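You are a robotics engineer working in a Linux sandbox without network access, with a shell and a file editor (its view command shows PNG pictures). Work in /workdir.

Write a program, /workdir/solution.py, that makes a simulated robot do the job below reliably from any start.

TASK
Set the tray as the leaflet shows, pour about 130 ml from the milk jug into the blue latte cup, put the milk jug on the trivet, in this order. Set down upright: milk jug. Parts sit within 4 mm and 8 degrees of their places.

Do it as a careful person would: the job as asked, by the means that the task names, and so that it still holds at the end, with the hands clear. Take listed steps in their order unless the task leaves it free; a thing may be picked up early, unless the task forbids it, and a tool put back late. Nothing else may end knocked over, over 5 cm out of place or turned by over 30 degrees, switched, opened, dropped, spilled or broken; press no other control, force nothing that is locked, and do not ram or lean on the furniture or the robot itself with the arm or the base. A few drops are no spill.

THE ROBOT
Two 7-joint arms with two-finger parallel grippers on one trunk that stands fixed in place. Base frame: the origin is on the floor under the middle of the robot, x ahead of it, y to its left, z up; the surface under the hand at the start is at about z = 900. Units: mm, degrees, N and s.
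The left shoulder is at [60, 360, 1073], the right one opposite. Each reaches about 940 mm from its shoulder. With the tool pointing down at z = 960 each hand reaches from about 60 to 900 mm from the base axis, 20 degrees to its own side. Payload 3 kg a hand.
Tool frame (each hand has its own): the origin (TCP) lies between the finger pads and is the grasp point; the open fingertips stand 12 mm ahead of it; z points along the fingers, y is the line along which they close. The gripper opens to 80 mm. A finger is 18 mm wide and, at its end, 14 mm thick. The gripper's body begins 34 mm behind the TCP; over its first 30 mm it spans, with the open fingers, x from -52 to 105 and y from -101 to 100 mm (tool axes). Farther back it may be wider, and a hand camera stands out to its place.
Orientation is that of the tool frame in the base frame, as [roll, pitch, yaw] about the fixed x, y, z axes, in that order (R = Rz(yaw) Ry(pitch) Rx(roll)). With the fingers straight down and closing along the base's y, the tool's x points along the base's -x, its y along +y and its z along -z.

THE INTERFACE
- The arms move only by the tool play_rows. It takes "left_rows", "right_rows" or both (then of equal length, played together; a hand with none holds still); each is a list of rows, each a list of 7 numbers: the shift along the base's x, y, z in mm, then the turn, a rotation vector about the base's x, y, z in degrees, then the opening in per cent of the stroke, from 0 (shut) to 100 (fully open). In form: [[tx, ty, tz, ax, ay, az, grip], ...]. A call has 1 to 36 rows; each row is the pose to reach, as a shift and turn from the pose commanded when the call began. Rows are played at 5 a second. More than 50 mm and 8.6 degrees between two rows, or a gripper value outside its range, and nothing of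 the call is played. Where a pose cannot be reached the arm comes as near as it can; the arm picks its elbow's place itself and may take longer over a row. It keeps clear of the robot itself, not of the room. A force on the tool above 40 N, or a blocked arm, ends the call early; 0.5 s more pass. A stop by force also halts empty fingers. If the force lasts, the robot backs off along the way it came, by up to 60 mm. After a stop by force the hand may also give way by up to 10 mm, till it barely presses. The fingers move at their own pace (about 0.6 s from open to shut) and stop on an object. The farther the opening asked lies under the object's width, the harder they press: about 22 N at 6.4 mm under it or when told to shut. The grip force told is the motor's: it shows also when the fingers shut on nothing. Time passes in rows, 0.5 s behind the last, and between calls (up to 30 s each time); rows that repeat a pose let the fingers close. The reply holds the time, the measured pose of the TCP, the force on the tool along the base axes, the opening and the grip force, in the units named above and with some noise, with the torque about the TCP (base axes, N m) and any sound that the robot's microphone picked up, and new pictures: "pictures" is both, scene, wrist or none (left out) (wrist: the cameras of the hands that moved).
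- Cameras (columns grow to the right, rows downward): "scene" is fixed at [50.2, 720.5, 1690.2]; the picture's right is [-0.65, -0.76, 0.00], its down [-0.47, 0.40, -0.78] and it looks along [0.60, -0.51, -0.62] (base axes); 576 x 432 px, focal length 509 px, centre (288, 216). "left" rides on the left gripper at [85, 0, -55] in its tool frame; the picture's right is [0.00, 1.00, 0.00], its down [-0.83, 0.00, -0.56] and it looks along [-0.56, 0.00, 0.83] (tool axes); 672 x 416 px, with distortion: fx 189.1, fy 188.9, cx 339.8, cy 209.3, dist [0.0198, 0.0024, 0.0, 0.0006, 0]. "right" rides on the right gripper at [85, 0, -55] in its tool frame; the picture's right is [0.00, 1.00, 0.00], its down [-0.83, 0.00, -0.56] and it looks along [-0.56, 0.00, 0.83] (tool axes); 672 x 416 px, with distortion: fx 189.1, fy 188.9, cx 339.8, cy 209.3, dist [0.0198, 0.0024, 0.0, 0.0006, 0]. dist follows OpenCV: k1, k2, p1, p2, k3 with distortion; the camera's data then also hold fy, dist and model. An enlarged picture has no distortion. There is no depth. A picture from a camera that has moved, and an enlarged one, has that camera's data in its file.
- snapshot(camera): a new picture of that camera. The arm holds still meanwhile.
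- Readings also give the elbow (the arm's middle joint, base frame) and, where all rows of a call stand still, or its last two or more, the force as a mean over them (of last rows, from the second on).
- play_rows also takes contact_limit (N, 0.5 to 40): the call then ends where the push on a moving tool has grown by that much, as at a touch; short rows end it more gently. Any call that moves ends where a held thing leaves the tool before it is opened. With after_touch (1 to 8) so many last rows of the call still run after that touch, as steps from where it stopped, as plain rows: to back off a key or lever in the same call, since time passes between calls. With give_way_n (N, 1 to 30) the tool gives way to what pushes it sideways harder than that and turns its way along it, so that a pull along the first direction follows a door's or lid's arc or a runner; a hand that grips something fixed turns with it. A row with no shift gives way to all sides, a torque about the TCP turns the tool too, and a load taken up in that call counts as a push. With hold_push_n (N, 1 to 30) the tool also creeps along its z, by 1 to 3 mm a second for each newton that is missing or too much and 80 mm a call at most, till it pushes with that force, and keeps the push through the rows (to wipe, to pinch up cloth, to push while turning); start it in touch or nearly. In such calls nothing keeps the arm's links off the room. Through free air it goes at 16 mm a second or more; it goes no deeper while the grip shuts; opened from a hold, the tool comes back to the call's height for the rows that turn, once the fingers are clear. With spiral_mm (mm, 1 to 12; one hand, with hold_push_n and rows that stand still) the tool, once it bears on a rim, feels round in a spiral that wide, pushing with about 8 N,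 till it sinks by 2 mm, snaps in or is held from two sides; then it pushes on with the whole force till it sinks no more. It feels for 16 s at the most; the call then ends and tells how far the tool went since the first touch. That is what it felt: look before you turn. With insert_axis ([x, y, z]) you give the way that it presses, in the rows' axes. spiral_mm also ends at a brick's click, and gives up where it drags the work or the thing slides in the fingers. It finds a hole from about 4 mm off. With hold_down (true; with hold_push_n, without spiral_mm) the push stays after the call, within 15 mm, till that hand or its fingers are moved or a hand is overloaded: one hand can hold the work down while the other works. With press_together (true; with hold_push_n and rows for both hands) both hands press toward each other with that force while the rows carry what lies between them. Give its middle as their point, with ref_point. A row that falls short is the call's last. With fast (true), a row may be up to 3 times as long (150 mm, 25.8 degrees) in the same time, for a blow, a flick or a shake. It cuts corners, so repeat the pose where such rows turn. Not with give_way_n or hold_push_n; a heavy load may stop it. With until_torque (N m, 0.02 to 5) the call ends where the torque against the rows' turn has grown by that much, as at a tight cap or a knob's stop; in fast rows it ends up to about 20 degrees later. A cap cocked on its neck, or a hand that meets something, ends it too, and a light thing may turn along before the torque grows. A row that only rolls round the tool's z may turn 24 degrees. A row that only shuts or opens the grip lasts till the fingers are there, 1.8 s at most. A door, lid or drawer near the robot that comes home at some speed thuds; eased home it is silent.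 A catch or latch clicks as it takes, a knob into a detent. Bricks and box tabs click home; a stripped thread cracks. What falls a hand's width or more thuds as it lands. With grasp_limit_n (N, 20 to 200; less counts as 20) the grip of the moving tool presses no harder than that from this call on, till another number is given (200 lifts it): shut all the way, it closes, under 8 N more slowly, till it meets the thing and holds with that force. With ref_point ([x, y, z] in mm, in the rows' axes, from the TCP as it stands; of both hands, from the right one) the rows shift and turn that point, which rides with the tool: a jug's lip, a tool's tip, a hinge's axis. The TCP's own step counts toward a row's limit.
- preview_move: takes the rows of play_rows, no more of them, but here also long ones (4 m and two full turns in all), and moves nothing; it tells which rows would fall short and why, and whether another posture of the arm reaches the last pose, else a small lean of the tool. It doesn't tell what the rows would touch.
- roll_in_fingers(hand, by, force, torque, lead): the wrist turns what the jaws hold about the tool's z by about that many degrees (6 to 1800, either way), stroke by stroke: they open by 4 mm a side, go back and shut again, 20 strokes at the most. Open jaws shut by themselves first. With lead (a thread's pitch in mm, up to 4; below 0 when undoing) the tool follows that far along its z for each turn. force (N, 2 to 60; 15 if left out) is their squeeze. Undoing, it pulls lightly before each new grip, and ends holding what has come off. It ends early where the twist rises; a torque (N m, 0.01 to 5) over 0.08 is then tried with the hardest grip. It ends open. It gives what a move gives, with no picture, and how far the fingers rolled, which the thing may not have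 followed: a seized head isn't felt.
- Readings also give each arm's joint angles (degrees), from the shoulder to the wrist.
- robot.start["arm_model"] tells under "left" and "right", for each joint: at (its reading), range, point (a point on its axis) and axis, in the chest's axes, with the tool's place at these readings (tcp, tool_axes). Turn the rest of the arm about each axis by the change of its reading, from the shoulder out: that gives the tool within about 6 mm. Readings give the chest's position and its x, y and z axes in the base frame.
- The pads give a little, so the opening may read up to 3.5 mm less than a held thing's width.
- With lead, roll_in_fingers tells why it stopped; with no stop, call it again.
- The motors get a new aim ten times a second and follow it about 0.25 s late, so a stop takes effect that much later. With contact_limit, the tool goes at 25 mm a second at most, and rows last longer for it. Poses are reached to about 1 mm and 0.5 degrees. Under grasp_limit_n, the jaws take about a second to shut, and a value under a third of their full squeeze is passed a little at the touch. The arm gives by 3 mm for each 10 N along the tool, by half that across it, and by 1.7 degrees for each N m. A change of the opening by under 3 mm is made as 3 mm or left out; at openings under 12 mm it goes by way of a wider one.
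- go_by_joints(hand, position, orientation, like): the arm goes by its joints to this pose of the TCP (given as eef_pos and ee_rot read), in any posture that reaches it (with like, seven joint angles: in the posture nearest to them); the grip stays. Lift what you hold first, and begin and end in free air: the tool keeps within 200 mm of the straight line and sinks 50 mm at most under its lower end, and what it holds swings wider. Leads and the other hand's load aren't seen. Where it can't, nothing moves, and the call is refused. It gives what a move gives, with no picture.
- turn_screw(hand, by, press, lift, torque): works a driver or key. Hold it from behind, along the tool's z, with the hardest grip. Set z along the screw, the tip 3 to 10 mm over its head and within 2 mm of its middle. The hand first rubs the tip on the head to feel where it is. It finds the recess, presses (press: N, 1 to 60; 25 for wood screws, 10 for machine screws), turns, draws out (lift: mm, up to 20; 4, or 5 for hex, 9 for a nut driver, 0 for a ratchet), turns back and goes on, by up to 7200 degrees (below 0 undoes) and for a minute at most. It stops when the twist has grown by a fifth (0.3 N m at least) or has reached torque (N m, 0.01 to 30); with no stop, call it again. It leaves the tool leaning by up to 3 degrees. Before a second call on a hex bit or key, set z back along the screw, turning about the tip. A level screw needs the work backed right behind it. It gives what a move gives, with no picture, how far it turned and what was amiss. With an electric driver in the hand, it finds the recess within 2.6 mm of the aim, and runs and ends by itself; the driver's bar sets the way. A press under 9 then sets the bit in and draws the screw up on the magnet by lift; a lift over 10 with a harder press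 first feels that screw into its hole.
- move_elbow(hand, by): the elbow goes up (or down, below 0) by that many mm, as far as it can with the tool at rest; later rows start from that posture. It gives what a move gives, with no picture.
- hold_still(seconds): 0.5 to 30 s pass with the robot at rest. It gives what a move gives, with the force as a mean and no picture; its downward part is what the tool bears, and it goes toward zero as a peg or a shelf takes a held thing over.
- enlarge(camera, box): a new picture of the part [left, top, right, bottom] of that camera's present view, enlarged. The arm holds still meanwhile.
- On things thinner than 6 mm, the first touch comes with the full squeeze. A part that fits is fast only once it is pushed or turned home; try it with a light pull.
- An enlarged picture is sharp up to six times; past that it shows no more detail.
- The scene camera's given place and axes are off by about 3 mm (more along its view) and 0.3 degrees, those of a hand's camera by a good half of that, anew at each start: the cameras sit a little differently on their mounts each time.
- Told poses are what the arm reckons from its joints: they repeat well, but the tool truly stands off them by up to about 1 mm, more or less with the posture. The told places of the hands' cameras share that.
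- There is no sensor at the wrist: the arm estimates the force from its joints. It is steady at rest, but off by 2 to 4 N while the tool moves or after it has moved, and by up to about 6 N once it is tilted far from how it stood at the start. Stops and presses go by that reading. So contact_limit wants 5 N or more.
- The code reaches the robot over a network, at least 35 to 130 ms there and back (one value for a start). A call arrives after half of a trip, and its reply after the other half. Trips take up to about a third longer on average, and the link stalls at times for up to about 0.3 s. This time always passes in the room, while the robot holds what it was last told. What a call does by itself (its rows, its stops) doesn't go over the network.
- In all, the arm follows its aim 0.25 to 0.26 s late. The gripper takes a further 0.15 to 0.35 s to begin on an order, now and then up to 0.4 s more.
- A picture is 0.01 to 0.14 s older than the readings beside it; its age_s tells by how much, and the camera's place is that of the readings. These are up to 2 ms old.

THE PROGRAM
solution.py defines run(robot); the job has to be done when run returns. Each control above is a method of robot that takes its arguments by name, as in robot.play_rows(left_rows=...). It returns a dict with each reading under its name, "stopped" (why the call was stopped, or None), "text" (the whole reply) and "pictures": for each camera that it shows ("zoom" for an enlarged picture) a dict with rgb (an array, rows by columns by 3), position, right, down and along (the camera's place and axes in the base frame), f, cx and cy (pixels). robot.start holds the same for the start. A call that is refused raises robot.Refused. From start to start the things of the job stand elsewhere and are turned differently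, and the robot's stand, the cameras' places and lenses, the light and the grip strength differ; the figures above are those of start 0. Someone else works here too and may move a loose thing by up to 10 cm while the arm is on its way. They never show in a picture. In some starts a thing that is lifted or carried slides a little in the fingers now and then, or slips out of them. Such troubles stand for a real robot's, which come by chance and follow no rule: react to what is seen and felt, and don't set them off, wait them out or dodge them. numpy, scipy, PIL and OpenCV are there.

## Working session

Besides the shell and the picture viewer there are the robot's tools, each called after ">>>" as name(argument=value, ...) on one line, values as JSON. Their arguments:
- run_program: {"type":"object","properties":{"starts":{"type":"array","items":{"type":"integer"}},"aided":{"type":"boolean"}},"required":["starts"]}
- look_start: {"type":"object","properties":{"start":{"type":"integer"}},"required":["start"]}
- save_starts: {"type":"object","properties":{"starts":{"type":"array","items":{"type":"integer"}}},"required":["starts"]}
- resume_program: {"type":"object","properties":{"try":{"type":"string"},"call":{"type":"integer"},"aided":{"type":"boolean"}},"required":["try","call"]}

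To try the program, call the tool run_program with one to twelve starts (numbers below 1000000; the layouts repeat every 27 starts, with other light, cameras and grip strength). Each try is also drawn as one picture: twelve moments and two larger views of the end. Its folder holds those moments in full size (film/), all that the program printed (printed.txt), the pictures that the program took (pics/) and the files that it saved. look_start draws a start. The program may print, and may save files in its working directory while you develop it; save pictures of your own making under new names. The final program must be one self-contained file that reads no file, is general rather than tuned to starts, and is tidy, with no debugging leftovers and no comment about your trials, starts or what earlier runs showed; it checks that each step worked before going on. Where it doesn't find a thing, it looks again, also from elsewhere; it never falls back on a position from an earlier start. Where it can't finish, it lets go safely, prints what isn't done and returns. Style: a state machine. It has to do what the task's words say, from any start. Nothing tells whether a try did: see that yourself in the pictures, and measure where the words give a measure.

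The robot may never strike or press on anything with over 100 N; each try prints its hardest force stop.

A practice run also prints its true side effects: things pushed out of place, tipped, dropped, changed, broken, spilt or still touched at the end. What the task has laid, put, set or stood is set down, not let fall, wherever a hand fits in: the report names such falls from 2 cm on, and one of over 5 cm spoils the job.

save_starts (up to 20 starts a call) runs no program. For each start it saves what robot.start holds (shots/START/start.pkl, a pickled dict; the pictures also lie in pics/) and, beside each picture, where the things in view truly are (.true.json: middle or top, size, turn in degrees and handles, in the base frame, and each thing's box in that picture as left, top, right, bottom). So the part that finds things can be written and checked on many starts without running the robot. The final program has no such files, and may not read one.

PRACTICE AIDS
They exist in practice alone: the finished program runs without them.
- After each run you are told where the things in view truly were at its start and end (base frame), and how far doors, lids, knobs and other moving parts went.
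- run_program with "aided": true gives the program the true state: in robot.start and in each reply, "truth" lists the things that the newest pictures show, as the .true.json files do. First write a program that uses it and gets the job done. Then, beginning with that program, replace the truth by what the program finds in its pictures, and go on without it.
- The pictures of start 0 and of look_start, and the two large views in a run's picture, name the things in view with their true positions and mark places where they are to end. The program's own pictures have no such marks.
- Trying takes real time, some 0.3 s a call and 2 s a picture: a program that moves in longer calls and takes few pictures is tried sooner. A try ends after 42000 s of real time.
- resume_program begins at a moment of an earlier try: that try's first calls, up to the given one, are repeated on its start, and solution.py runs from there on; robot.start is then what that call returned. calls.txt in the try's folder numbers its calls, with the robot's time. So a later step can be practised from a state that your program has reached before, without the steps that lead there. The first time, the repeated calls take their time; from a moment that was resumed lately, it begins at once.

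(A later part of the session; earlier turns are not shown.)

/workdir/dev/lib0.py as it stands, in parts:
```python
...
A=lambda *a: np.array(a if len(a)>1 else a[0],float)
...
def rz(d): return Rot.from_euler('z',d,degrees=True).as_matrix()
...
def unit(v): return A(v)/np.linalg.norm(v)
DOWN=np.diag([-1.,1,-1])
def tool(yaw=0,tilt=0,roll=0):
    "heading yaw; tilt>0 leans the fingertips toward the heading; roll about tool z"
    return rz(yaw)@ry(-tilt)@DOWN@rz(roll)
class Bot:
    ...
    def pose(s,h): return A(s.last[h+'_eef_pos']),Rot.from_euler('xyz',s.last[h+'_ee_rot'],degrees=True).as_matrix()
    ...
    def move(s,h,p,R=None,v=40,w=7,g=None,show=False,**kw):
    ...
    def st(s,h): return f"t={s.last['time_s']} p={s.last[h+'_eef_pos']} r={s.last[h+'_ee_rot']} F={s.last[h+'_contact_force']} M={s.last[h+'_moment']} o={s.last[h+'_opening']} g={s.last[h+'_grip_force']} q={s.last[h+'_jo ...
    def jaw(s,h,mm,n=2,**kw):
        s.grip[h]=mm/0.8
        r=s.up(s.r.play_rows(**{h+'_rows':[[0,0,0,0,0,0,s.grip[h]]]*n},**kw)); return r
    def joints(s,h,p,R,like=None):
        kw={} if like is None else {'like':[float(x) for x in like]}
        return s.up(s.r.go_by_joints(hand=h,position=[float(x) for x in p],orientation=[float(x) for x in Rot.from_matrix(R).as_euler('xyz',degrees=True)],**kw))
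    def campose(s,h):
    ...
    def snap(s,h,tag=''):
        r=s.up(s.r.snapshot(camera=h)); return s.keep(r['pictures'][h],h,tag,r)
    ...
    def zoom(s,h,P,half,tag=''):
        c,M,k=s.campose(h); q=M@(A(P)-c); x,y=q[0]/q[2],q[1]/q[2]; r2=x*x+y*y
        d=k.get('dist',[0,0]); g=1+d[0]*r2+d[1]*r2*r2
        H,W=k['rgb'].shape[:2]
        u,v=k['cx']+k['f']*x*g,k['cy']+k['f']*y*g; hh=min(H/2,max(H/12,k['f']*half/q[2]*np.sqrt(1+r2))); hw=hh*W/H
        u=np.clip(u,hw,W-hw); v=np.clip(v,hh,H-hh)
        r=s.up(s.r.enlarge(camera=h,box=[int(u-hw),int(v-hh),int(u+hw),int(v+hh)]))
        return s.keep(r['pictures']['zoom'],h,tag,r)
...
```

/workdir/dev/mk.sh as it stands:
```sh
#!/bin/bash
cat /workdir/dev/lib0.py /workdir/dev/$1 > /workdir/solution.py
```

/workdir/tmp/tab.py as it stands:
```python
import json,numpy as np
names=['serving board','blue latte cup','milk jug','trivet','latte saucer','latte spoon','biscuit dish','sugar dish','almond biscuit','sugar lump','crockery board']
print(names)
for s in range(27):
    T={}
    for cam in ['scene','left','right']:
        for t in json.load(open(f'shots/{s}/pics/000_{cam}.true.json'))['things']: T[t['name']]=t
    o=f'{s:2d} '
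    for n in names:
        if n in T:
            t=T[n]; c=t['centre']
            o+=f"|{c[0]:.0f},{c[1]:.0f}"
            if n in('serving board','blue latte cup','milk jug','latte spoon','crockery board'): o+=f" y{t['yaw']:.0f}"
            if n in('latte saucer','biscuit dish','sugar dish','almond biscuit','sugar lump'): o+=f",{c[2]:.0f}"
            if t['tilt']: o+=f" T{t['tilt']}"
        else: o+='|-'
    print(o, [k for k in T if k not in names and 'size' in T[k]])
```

>>> run_program(starts=[0], aided=true)

```text
start 0: the program ran to its end; ended at 44 s after 46 calls; force stops 0; side effects: none; picture: runs/005_start0/film.png
truly, at the start (base frame, mm): serving board middle [594.0, 74.0, 908.0], turned -93.0 degrees; latte saucer middle [707.0, -218.0, 920.0], turned 81.0 degrees; blue latte cup middle [776.0, 134.0, 932.0], turned 110.0 degrees; biscuit dish middle [632.0, -361.0, 921.0], turned 99.0 degrees; sugar dish middle [577.0, -161.0, 919.0], turned -8.0 degrees; almond biscuit middle [615.0, -464.0, 916.0], turned -100.0 degrees; sugar lump middle [725.0, -440.0, 918.0], turned -141.0 degrees; latte spoon middle [553.0, -261.0, 923.0], turned -90.0 degrees; milk jug middle [765.0, -13.0, 955.0], turned -118.0 degrees; trivet middle [898.0, -185.0, 904.0], turned -176.0 degrees; crockery board middle [635.0, -302.0, 909.0], turned -90.0 degrees; power button middle [902.0, 174.0, 1192.0], slid to -0.0 (shut 0.0, open 2.0); dose dial middle [893.0, 131.0, 1176.0], turned to 60.0 degrees (shut 0.0, open 60.0); grind button middle [896.0, 174.0, 1168.0], slid to -0.0 (shut 0.0, open 2.0)
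truly, at the end (base frame, mm): serving board middle [594.0, 74.0, 908.0], turned -93.0 degrees; latte saucer middle [707.0, -218.0, 920.0], turned 81.0 degrees; blue latte cup middle [776.0, 134.0, 932.0], turned 110.0 degrees; biscuit dish middle [632.0, -361.0, 921.0], turned 99.0 degrees; sugar dish middle [577.0, -161.0, 919.0], turned -8.0 degrees; almond biscuit middle [615.0, -464.0, 916.0], turned -100.0 degrees; sugar lump middle [725.0, -440.0, 918.0], turned -141.0 degrees; latte spoon middle [553.0, -261.0, 923.0], turned -90.0 degrees; milk jug middle [765.0, -13.0, 955.0], turned -118.0 degrees; trivet middle [898.0, -185.0, 904.0], turned -176.0 degrees; service leaflet middle [729.0, 500.0, 1033.0], turned -88.0 degrees; crockery board middle [635.0, -302.0, 909.0], turned -90.0 degrees
truly, parts that move: power button slides from 0 (shut) to 2 (open) mm: -0 at the start, -0 to -0 on the way, -0 at the end; dose dial turns from 0 (shut) to 60 (open) degrees: 60 at the start, 60 to 60 on the way, 60 at the end; grind button slides from 0 (shut) to 2 (open) mm: -0 at the start, -0 to -0 on the way, -0 at the end; steam wand turns from 0 (shut) to 45 (open) degrees: -0 at the start, -0 to -0 on the way, -0 at the end; two-cup button slides from 0 (shut) to 2 (open) mm: -0 at the start, -0 to -0 on the way, -0 at the end; one-cup button slides from 0 (shut) to 2 (open) mm: -0 at the start, -0 to -0 on the way, -0 at the end; top coffee cabinet drawer slides from 0 (shut) to 475 (open) mm: 0 at the start, 0 to 0 on the way, 0 at the end; program button slides from 0 (shut) to 2 (open) mm: -0 at the start, -0 to -0 on the way, -0 at the end
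<class 'list'>
move right [ 767. -218. 1060.] err 1.2 0.1 None t=4.3 p=[767.0, -217.0, 1060.6] r=[-179.9, 0.0, 180.0] F=[-0.8, 0.6, 0.6] M=[0.06, -0.08, 0.07] o=80.0 g=0.0 q=[9.2, 33.2, 3.2, 72.7, -1.9, 74.3, 12.3]
move right [ 692. -361. 1061.] err 0.7 0.1 None t=8.0 p=[691.5, -361.2, 1061.4] r=[179.9, -0.1, 180.0] F=[0.2, 1.0, -0.2] M=[-0.09, -0.07, 0.02] o=80.0 g=0.1 q=[1.2, 15.0, -1.5, 100.2, 0.5, 64.9, -0.5]
move right [ 637. -161. 1059.] err 0.4 0.1 None t=12.0 p=[637.1, -160.8, 1059.3] r=[-179.9, -0.1, 180.0] F=[-0.2, 0.0, 0.5] M=[-0.02, -0.11, 0.03] o=80.0 g=0.2 q=[11.2, 11.5, 8.5, 105.5, -2.0, 63.3, 20.4]
move right [ 675. -464. 1056.] err 0.7 0.1 None t=16.8 p=[675.1, -463.8, 1055.3] r=[179.9, -0.1, 180.0] F=[-1.1, -0.5, 0.4] M=[0.03, -0.11, 0.01] o=80.0 g=0.1 q=[-3.6, 13.9, -6.5, 102.6, 1.8, 63.7, -10.8]
move right [ 785. -440. 1058.] err 0.5 0.1 None t=21.1 p=[784.9, -440.2, 1058.5] r=[-180.0, -0.1, 180.0] F=[-0.9, 0.0, -0.1] M=[-0.08, -0.03, -0.09] o=80.0 g=0.1 q=[-3.1, 35.3, -4.7, 69.6, 2.8, 75.4, -7.6]
move right [ 613. -261. 1063.] err 0.4 0.1 None t=24.7 p=[612.9, -260.8, 1062.7] r=[-179.9, 0.0, -180.0] F=[0.1, -0.3, -0.4] M=[0.15, -0.09, -0.02] o=80.0 g=0.1 q=[7.3, 2.9, 3.0, 116.2, -0.3, 60.9, 10.4]
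move left [ 664.   74. 1168.] err 0.3 0.1 None t=35.1 p=[663.7, 73.9, 1168.1] r=[179.9, 0.0, -180.0] F=[-0.2, 0.5, 0.5] M=[0.2, -0.24, -0.07] o=80.0 g=0.0 q=[16.0, 21.2, 12.0, 75.9, -4.4, 83.4, 27.8]
move left [ 494.   74. 1038.] err 0.2 0.2 None t=37.6 p=[494.0, 74.1, 1038.2] r=[-179.9, 0.1, -179.9] F=[0.9, 0.7, -1.2] M=[0.11, -0.14, 0.12] o=80.0 g=0.0 q=[17.9, -2.8, 15.3, 126.9, 0.9, 55.7, 32.8]
move left [ 470  470 1180] err 0.6 0.0 None t=43.9 p=[470.2, 470.4, 1179.6] r=[180.0, 0.0, -180.0] F=[1.4, -0.6, 1.5] M=[0.28, -0.21, -0.1] o=80.0 g=0.1 q=[-0.5, -25.2, -12.2, 127.8, -5.2, 76.9, -10.3]
```

```bash
cd /workdir; ls runs/005_start0; cat > dev/sheet.py <<'E'
import sys,pickle,cv2,numpy as np
# sheet.py RUN cols idx...   -> tmp/a.png
L=pickle.load(open(sys.argv[1]+'/log.pkl','rb')); cols=int(sys.argv[2])
idx=[int(a) for a in sys.argv[3:]] or range(len(L))
ims=[]
for i in idx:
    im=cv2.resize(np.ascontiguousarray(L[i]['pic']['rgb'][:,:,::-1]),(672,416)); cv2.putText(im,f"{i} {L[i]['tag']}",(5,20),0,0.6,(0,255,255),2); ims.append(im)
while len(ims)%cols: ims.append(ims[0]*0)
cv2.imwrite('tmp/a.png',np.vstack([np.hstack(ims[i:i+cols]) for i in range(0,len(ims),cols)]))
E
python3 dev/sheet.py runs/005_start0 3 0 1 2 3 4 5 6 7 8 9 10 11; cp tmp/a.png tmp/b.png; python3 dev/sheet.py runs/005_start0 3 13 14 15 17 18 19 20 22 23 24 25
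```

```text
calls.txt
film
film.png
log.pkl
pics
printed.txt
solution.py
```

View /workdir/tmp/b.png

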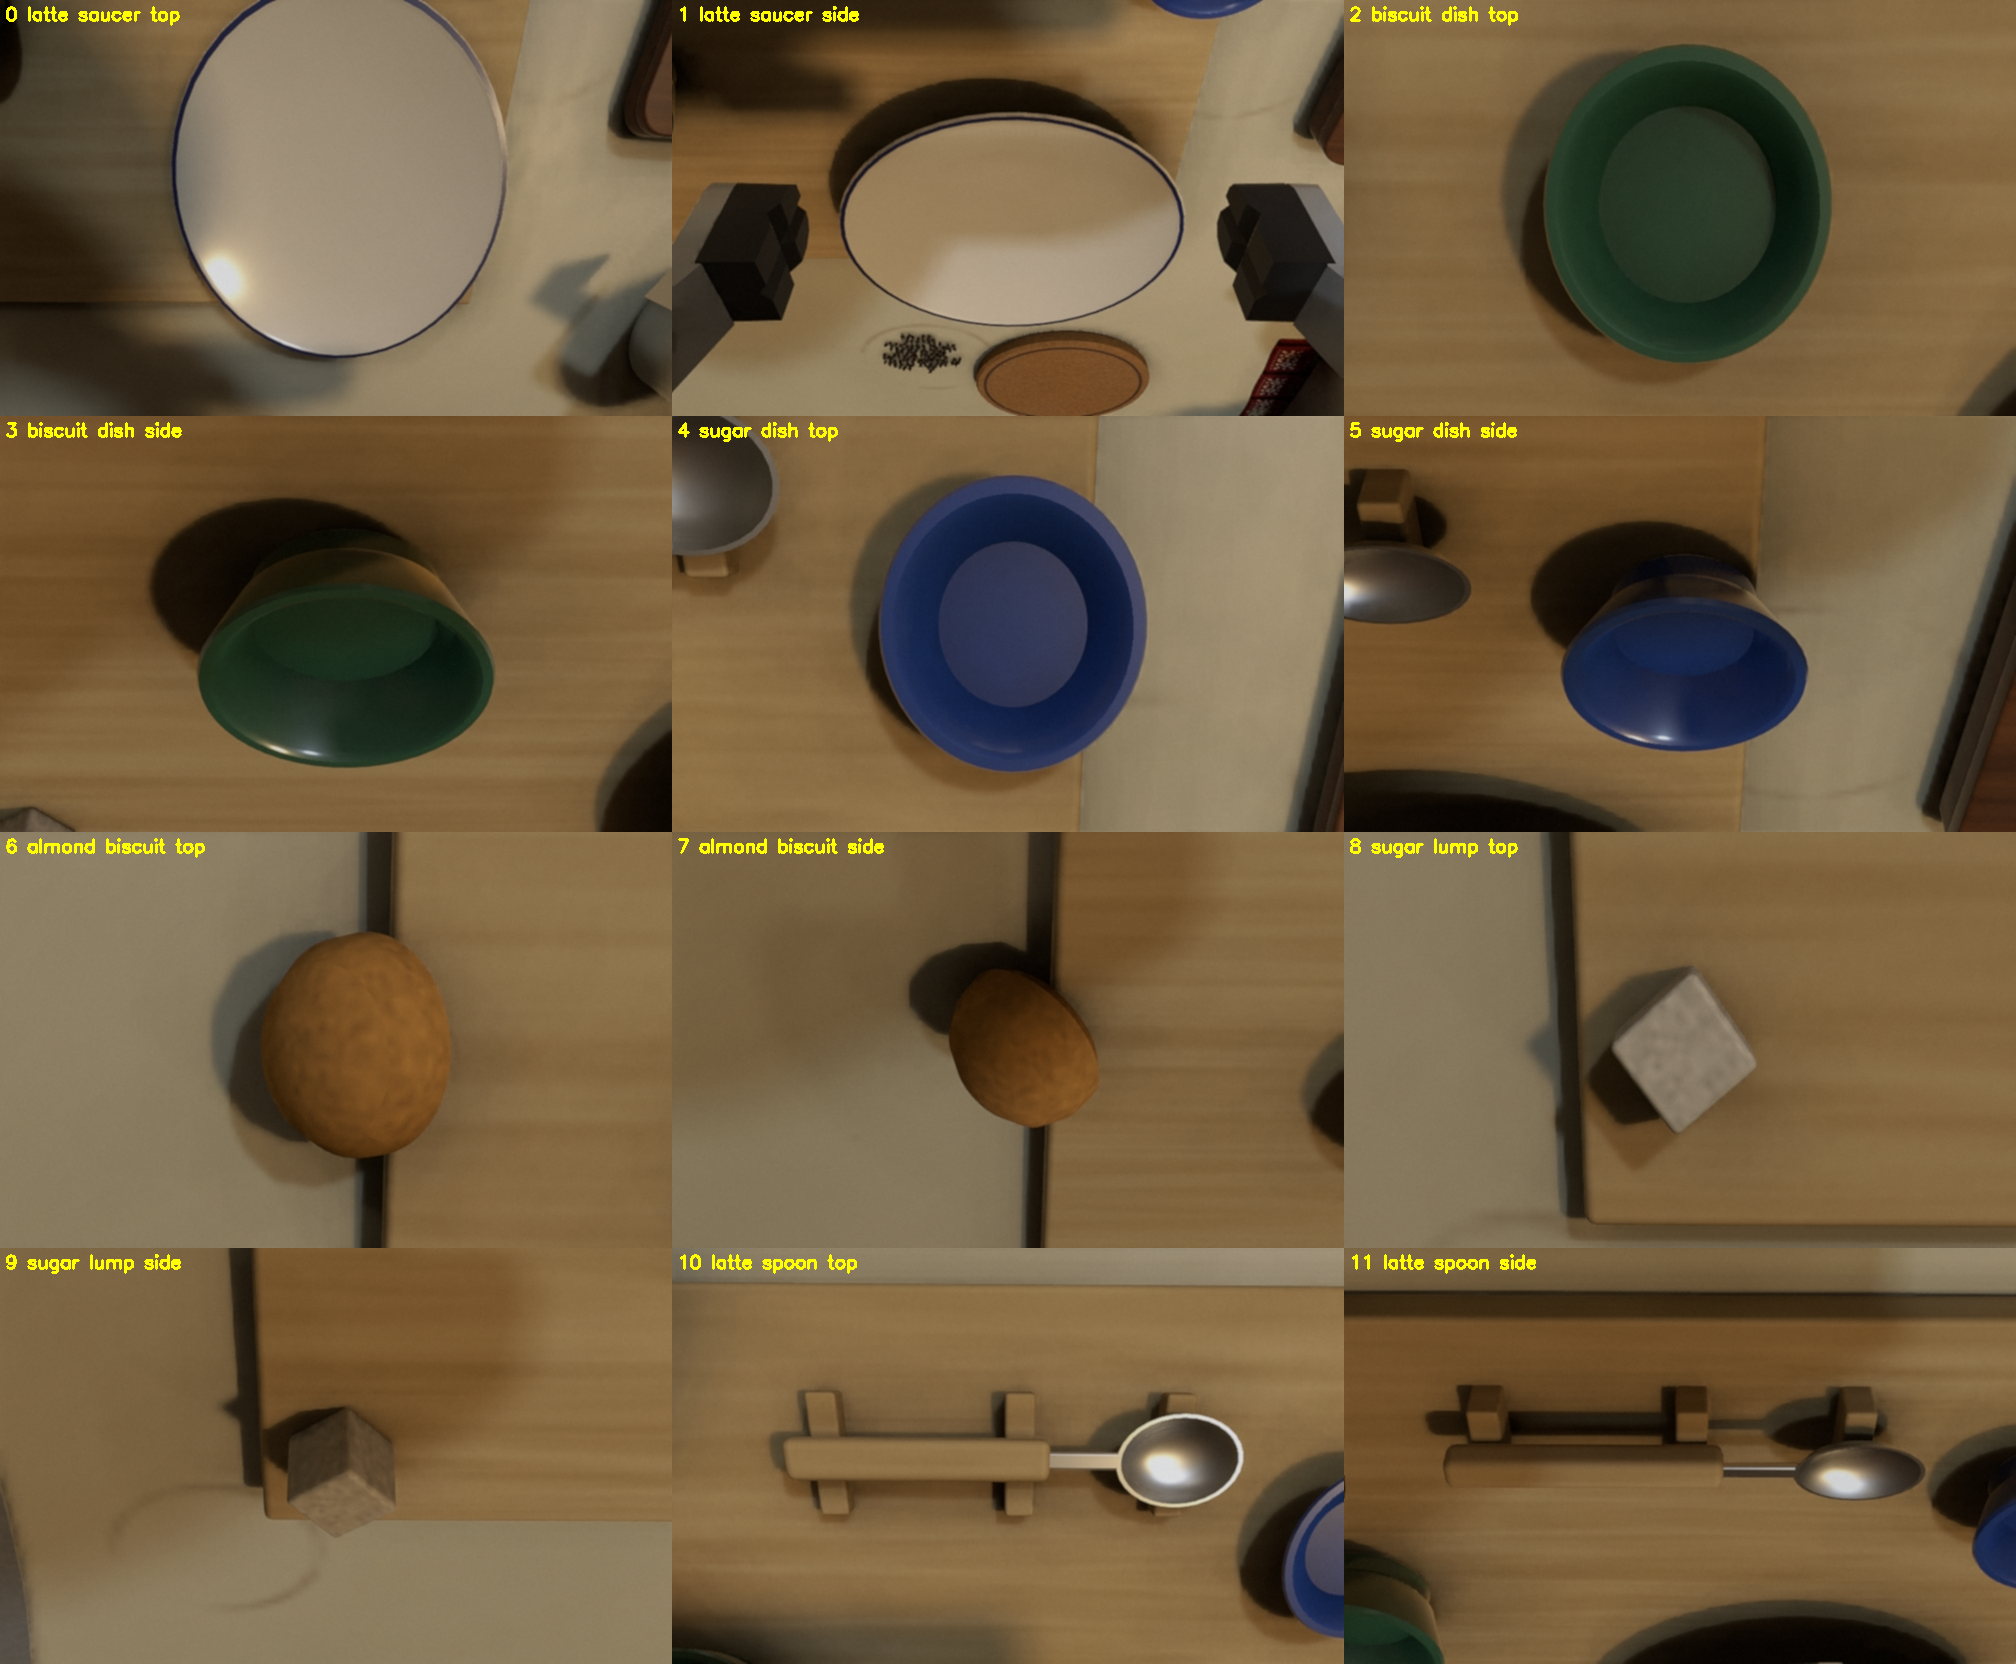

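View /workdir/tmp/a.png

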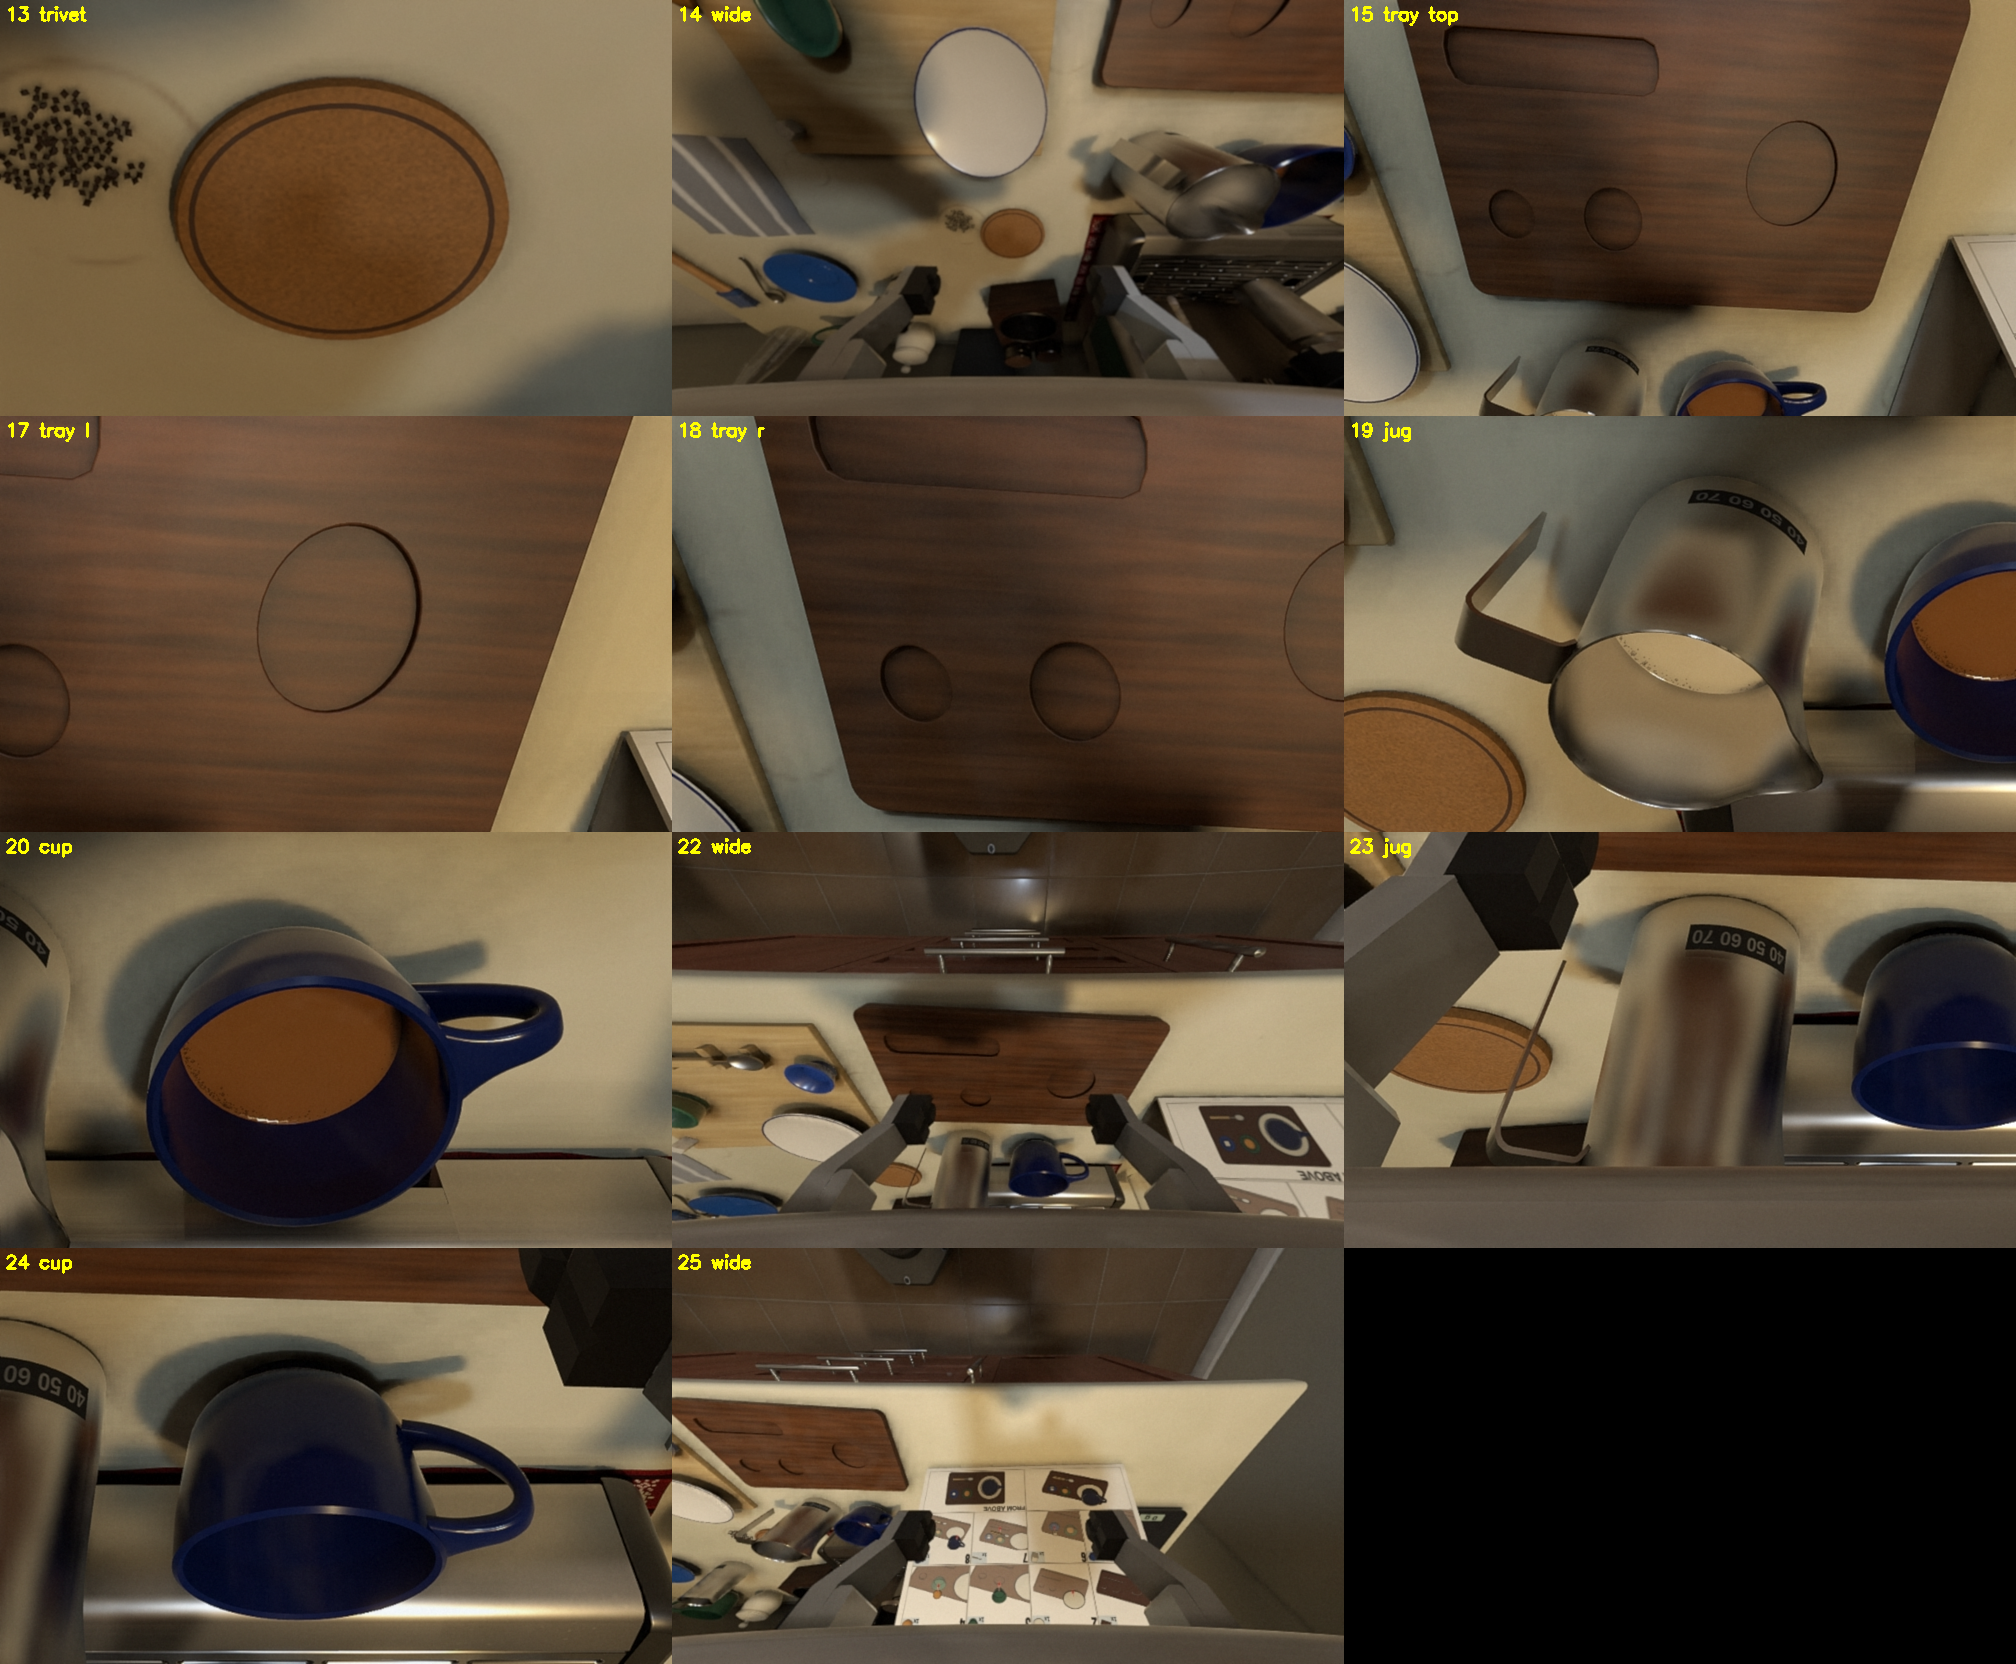

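```bash
cd /workdir; cat > dev/geo.py <<'E'
import numpy as np, cv2, pickle, json
from scipy.spatial.transform import Rotation as Rot
from scipy.optimize import least_squares
import sys; sys.path.insert(0,'/workdir/dev')
from lib0 import A,rx,ry,rz,rv,unit,tool,DOWN
def proj(k,P):
    M=np.array([k['right'],k['down'],k['along']]); q=(np.asarray(P,float)-k['position'])@M.T
    x,y=q[...,0]/q[...,2],q[...,1]/q[...,2]
    if 'dist' in k:
        d=k['dist']; r2=x*x+y*y; g=1+d[0]*r2+d[1]*r2*r2+d[4]*r2**3
        x,y=x*g+2*d[2]*x*y+d[3]*(r2+2*x*x), y*g+d[2]*(r2+2*y*y)+2*d[3]*x*y
    return np.stack([k['cx']+k['f']*x-.5,k['cy']+k.get('fy',k['f'])*y-.5],-1)
def ray(k,u,v):
    x,y=(u+.5-k['cx'])/k['f'],(v+.5-k['cy'])/k.get('fy',k['f'])
    if 'dist' in k:
        x0,y0=x,y; d=k['dist']
        for _ in range(8):
            r2=x*x+y*y; g=1+d[0]*r2+d[1]*r2*r2; x,y=x0/g,y0/g
    return unit(x*k['right']+y*k['down']+k['along'])
def onplane(k,u,v,p0,n=(0,0,1)):
    r=ray(k,u,v); return k['position']+r*((A(p0)-k['position'])@A(n))/(r@A(n))
def rect(k,o,ex,ey,xr,yr,s=4,grid=10,gain=1.0):
    xs=np.arange(xr[0],xr[1],1/s); ys=np.arange(yr[1],yr[0],-1/s)
    P=A(o)+xs[None,:,None]*A(ex)+ys[:,None,None]*A(ey); uv=proj(k,P).astype(np.float32)
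    im=cv2.remap(np.ascontiguousarray(k['rgb'][:,:,::-1]),uv[...,0],uv[...,1],cv2.INTER_CUBIC)
    im=np.clip(im*gain,0,255).astype(np.uint8)
    if grid:
        ov=im.copy()
        for x in range(int(np.ceil(xr[0]/grid))*grid,int(xr[1]),grid):
            X=int((x-xr[0])*s); cv2.line(ov,(X,0),(X,len(ys)),(255,255,0) if x else (0,0,255),1)
            if (x//grid)%2==0: cv2.putText(im,str(x),(X+1,10),0,0.35,(0,255,255),1)
        for y in range(int(np.ceil(yr[0]/grid))*grid,int(yr[1]),grid):
            Y=int((yr[1]-y)*s); cv2.line(ov,(0,Y),(len(xs),Y),(255,255,0) if y else (0,0,255),1)
            if (y//grid)%2==0: cv2.putText(im,str(y),(0,Y-1),0,0.35,(0,255,255),1)
        im=cv2.addWeighted(im,0.78,ov,0.22,0)
    return im
def load(run): return pickle.load(open(f'/workdir/runs/{run}/log.pkl','rb'))
def pad(ims,axis=1):
    n=max(i.shape[1-axis] for i in ims)
    return np.concatenate([np.pad(i,((0,n-i.shape[0]),(0,0),(0,0)) if axis==1 else ((0,0),(0,n-i.shape[1]),(0,0))) for i in ims],axis)
E
cat > tmp/m1.py <<'E'
import sys; sys.path.insert(0,'dev')
from geo import *
L=load('005_start0')
R=rz(-93)
a=rect(L[15]['pic'],(594,74,916),R[:,0],R[:,1],(-175,175),(-105,105),s=3,gain=1.8)
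# leaflet from above panel
im=cv2.imread('runs/004_start0/pics/005_zoom.png')
src=np.float32([[196,254],[378,143],[426,256],[245,368]])
big=cv2.resize(im[120:390,170:450],None,fx=2.5,fy=2.5,interpolation=cv2.INTER_CUBIC)
cv2.imwrite('tmp/a.png',pad([a,big]))
E
python3 tmp/m1.py
```

```text
(no output)
```

View /workdir/tmp/a.png

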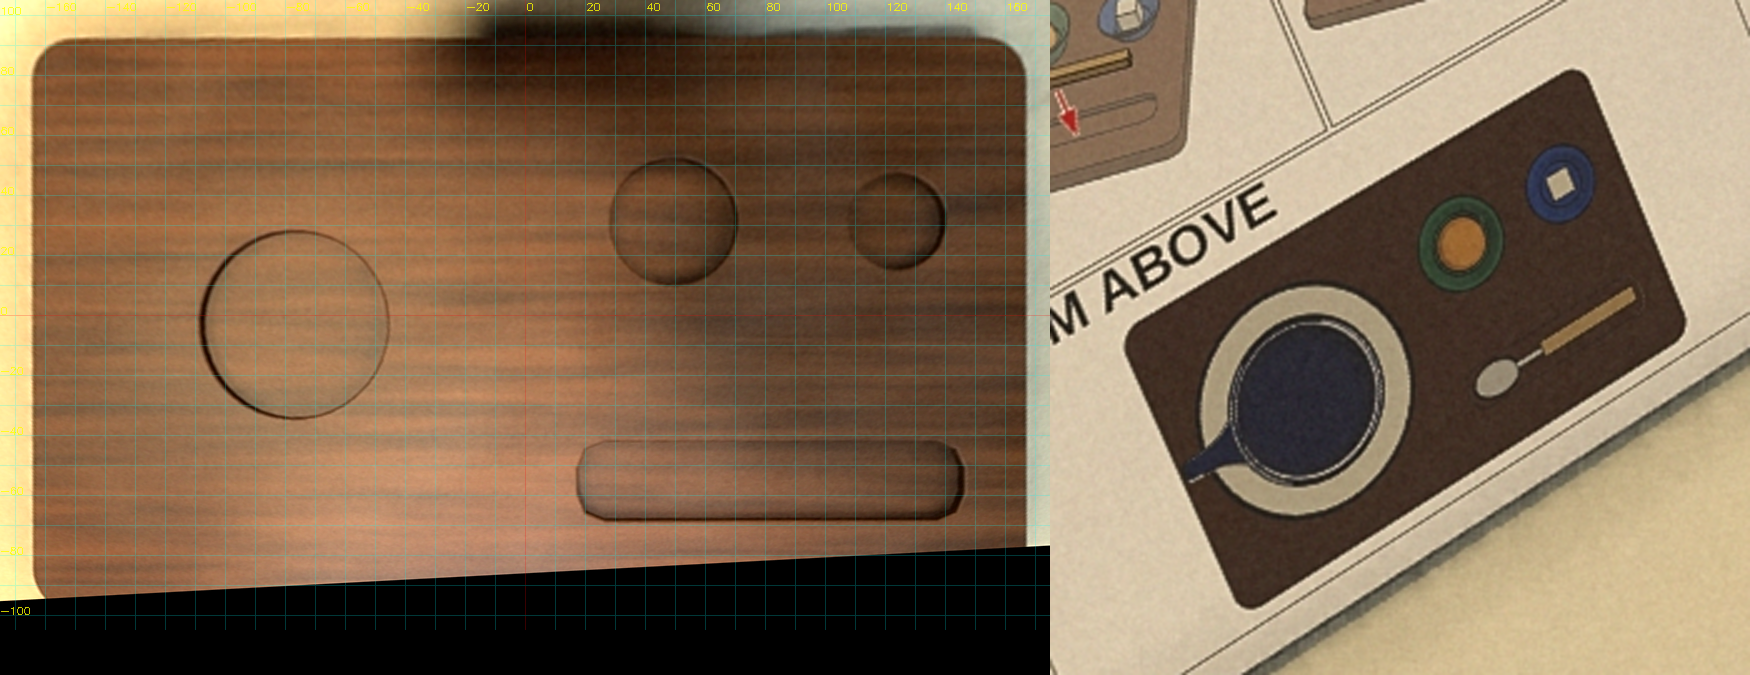

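```bash
cd /workdir; cat > tmp/m2.py <<'E'
import sys; sys.path.insert(0,'dev')
from geo import *
im=cv2.imread('runs/004_start0/pics/005_zoom.png')
g=cv2.cvtColor(im,cv2.COLOR_BGR2GRAY)
m=(g<110).astype(np.uint8); m=cv2.morphologyEx(m,cv2.MORPH_OPEN,np.ones((5,5)))
n,lab=cv2.connectedComponents(m); m=(lab==lab[260,330]).astype(np.uint8)
c=max(cv2.findContours(m,cv2.RETR_EXTERNAL,cv2.CHAIN_APPROX_NONE)[0],key=len)[:,0].astype(float)
cor=A([[198,251],[382,144],[427,254],[247,368]])
lines=[]
for i in range(4):
    a,b=cor[i],cor[(i+1)%4]; d=unit(b-a); t=(c-a)@d; e=(c-a)@A(-d[1],d[0]); L=np.linalg.norm(b-a)
    p=c[(abs(e)<4)&(t>.12*L)&(t<.88*L)]; vx,vy,x,y=cv2.fitLine(p.astype(np.float32),cv2.DIST_HUBER,0,.01,.01)[:,0]
    lines.append(np.cross([x,y,1],[x+vx,y+vy,1]))
q=[np.cross(lines[i-1],lines[i]) for i in range(4)]; q=np.float32([a[:2]/a[2] for a in q]); print(q)
s=3; H=cv2.getPerspectiveTransform(q,np.float32([[10,10],[340,10],[340,200],[10,200]])*s)
o=cv2.warpPerspective(im,H,(350*s,210*s),flags=cv2.INTER_CUBIC); o=np.clip(o*1.5,0,255).astype(np.uint8)
P=lambda x,y:(int((x+175)*s),int((105-y)*s))
for x,y in[(-78,0),(48,34),(122,34),(80,-52),(20,-52),(140,-52)]: cv2.drawMarker(o,P(x,y),(0,255,255),0,14)
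cv2.line(o,P(-78,0),P(-78+95*np.cos(np.radians(200)),95*np.sin(np.radians(200))),(0,255,255))
L=load('005_start0')
# jug / cup top views and profiles
R=rz(-118); j=rect(L[19]['pic'],(765,-13,1010),R[:,0],R[:,1],(-75,75),(-52,52),s=4,gain=1.5)
R=rz(110); cu=rect(L[20]['pic'],(776,134,965),R[:,0],R[:,1],(-75,75),(-52,52),s=4,gain=2)
R=rz(-118); j2=rect(L[23]['pic'],(765,-13,900),R[:,0],(0,0,1),(-75,75),(-5,120),s=4,gain=1.5)
R=rz(110); cu2=rect(L[24]['pic'],(776,134,900),R[:,0],(0,0,1),(-75,75),(-5,75),s=4,gain=2)
cv2.imwrite('tmp/a.png',pad([pad([o,j2]),pad([j,cu,cu2])],0))
E
python3 tmp/m2.py
```

```text
[[196.79945 253.263  ]
 [381.7854  144.78189]
 [425.80795 252.35184]
 [246.98497 366.06363]]
```

View /workdir/tmp/a.png

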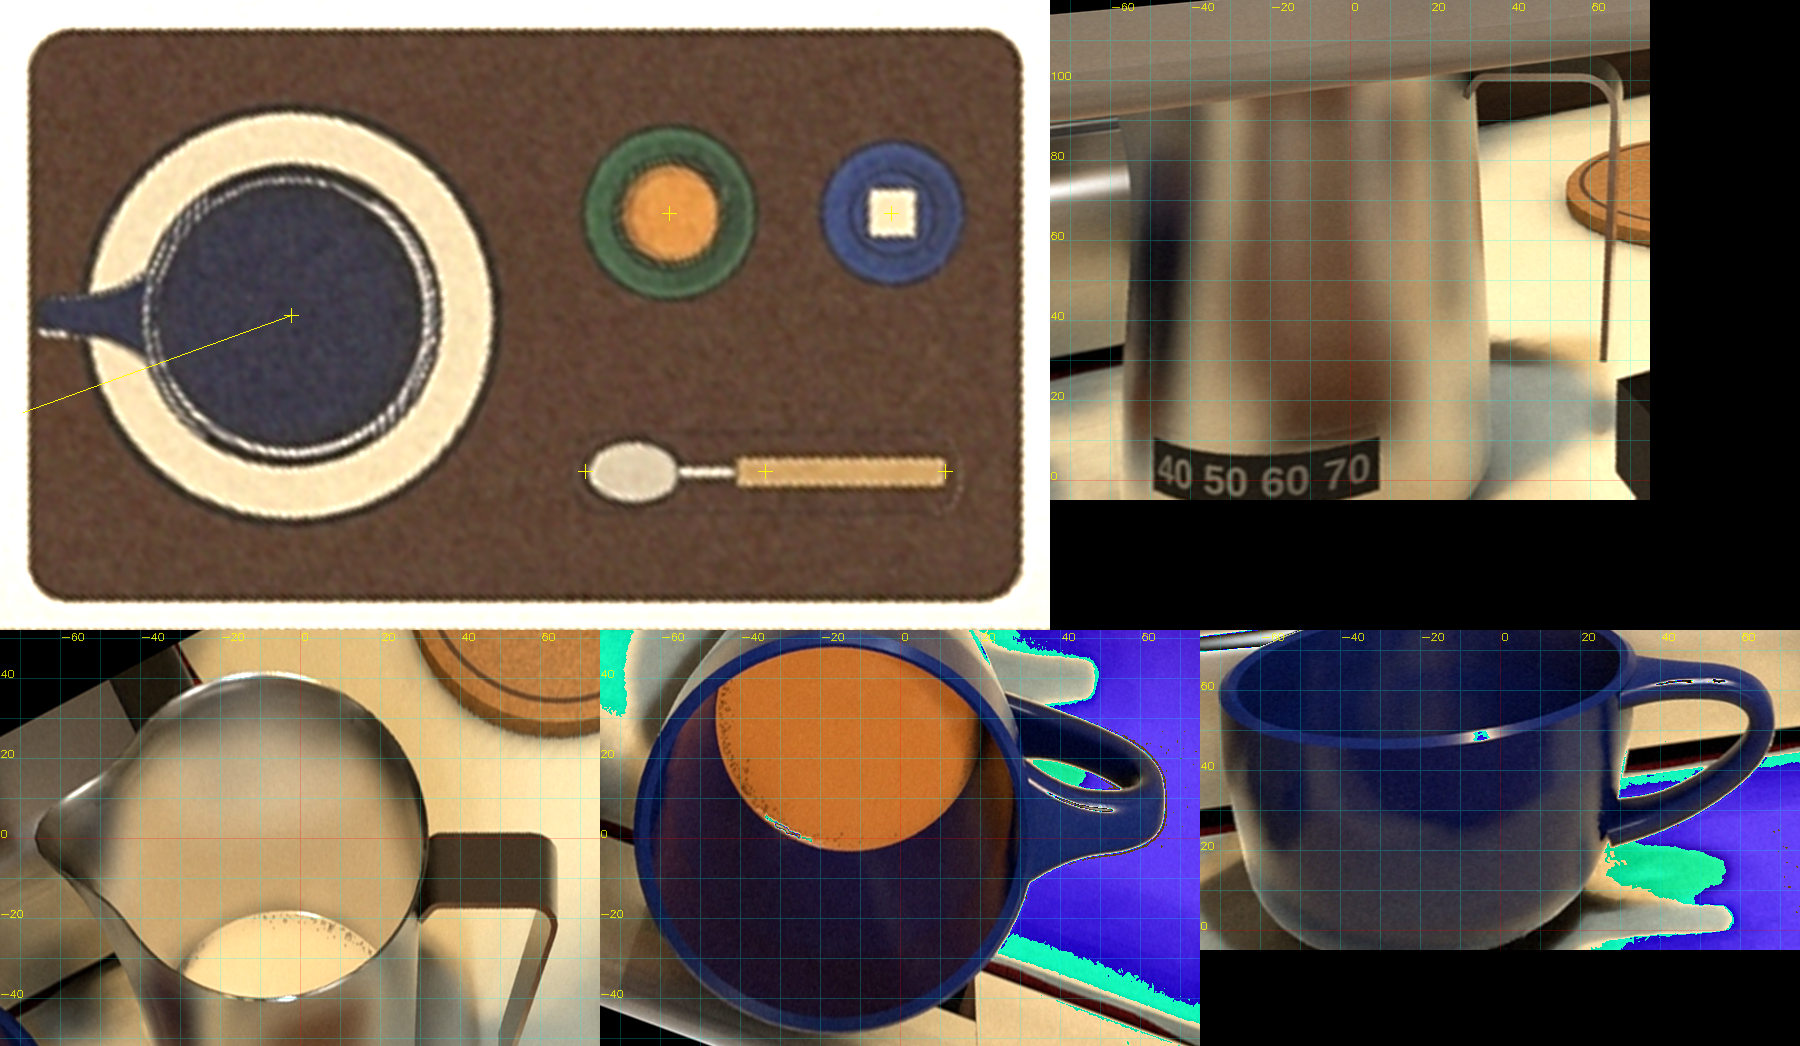

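```bash
cd /workdir
cat > dev/e2.py <<'E'
def main(b):
    T=dict(b.T); C=lambda n:A(T[n]['centre'])
    r=b.r.preview_move(right_rows=[[0,0,-200,0,0,0,100],[400,500,-200,0,0,0,100],[100,0,-200,0,0,170,100]]); print({k:v for k,v in r.items() if k!='pictures'})
    # gripper shape
    b.move('right',(560,-120,1200),tool(0),g=40)
    b.move('left',(560,170,1240),tool(-90,56))
    p,_=b.pose('right'); b.zoom('left',p+A(-20,0,60),120,'grip side')
    b.move('right',(560,-120,1200),tool(0,0,-90))
    b.zoom('left',p+A(0,0,60),120,'grip front');b.zoom('left',p+A(0,0,10),40,'grip front')
    b.jaw('right',0); b.zoom('left',p+A(0,0,10),40,'grip shut'); print(b.st('right'))
    b.move('left',(520,60,1150),tool(-60,20)); 
    b.move('left',(545,-20,1010),tool(-50,40),show=True)
    s=C('latte saucer'); hd=60; tilt=22
    b.zoom('left',s,80,'saucer')
    d=rz(hd)@A(1,0,0); R=tool(hd,tilt,90)
    g=A(s[0],s[1],929)-d*68
    b.move('right',g+A(0,-40,150),R,g=30,show=True)
    b.move('right',g-R[:,2]*30,R); b.move('right',g,R,contact_limit=8,show=True)
    b.zoom('left',s-d*20,80,'before'); b.snap('right')
    b.jaw('right',0,4); print(b.st('right')); b.zoom('left',s-d*20,80,'shut')
    for h,t in[(15,30),(30,37),(45,44),(80,60)]:
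        b.move('right',g+A(0,0,h),tool(hd,t,90),v=6,w=3,show=True); b.zoom('left',s-d*20+A(0,0,h/2),80,f'h{h}'); print(b.T['latte saucer'])
    b.snap('right')
    for h,t in[(45,44),(30,37),(15,30),(0,22)]:
        b.move('right',g+A(0,0,h),tool(hd,t,90),v=6,w=3,show=True); b.zoom('left',s-d*20+A(0,0,h/2),80,f'h{h}'); print(b.T['latte saucer'])
    b.jaw('right',30); b.move('right',g-R[:,2]*40,R);b.zoom('left',s,80,'end'); print(b.T['latte saucer'])
E
dev/mk.sh e2.py
```

```text
(no output)
```

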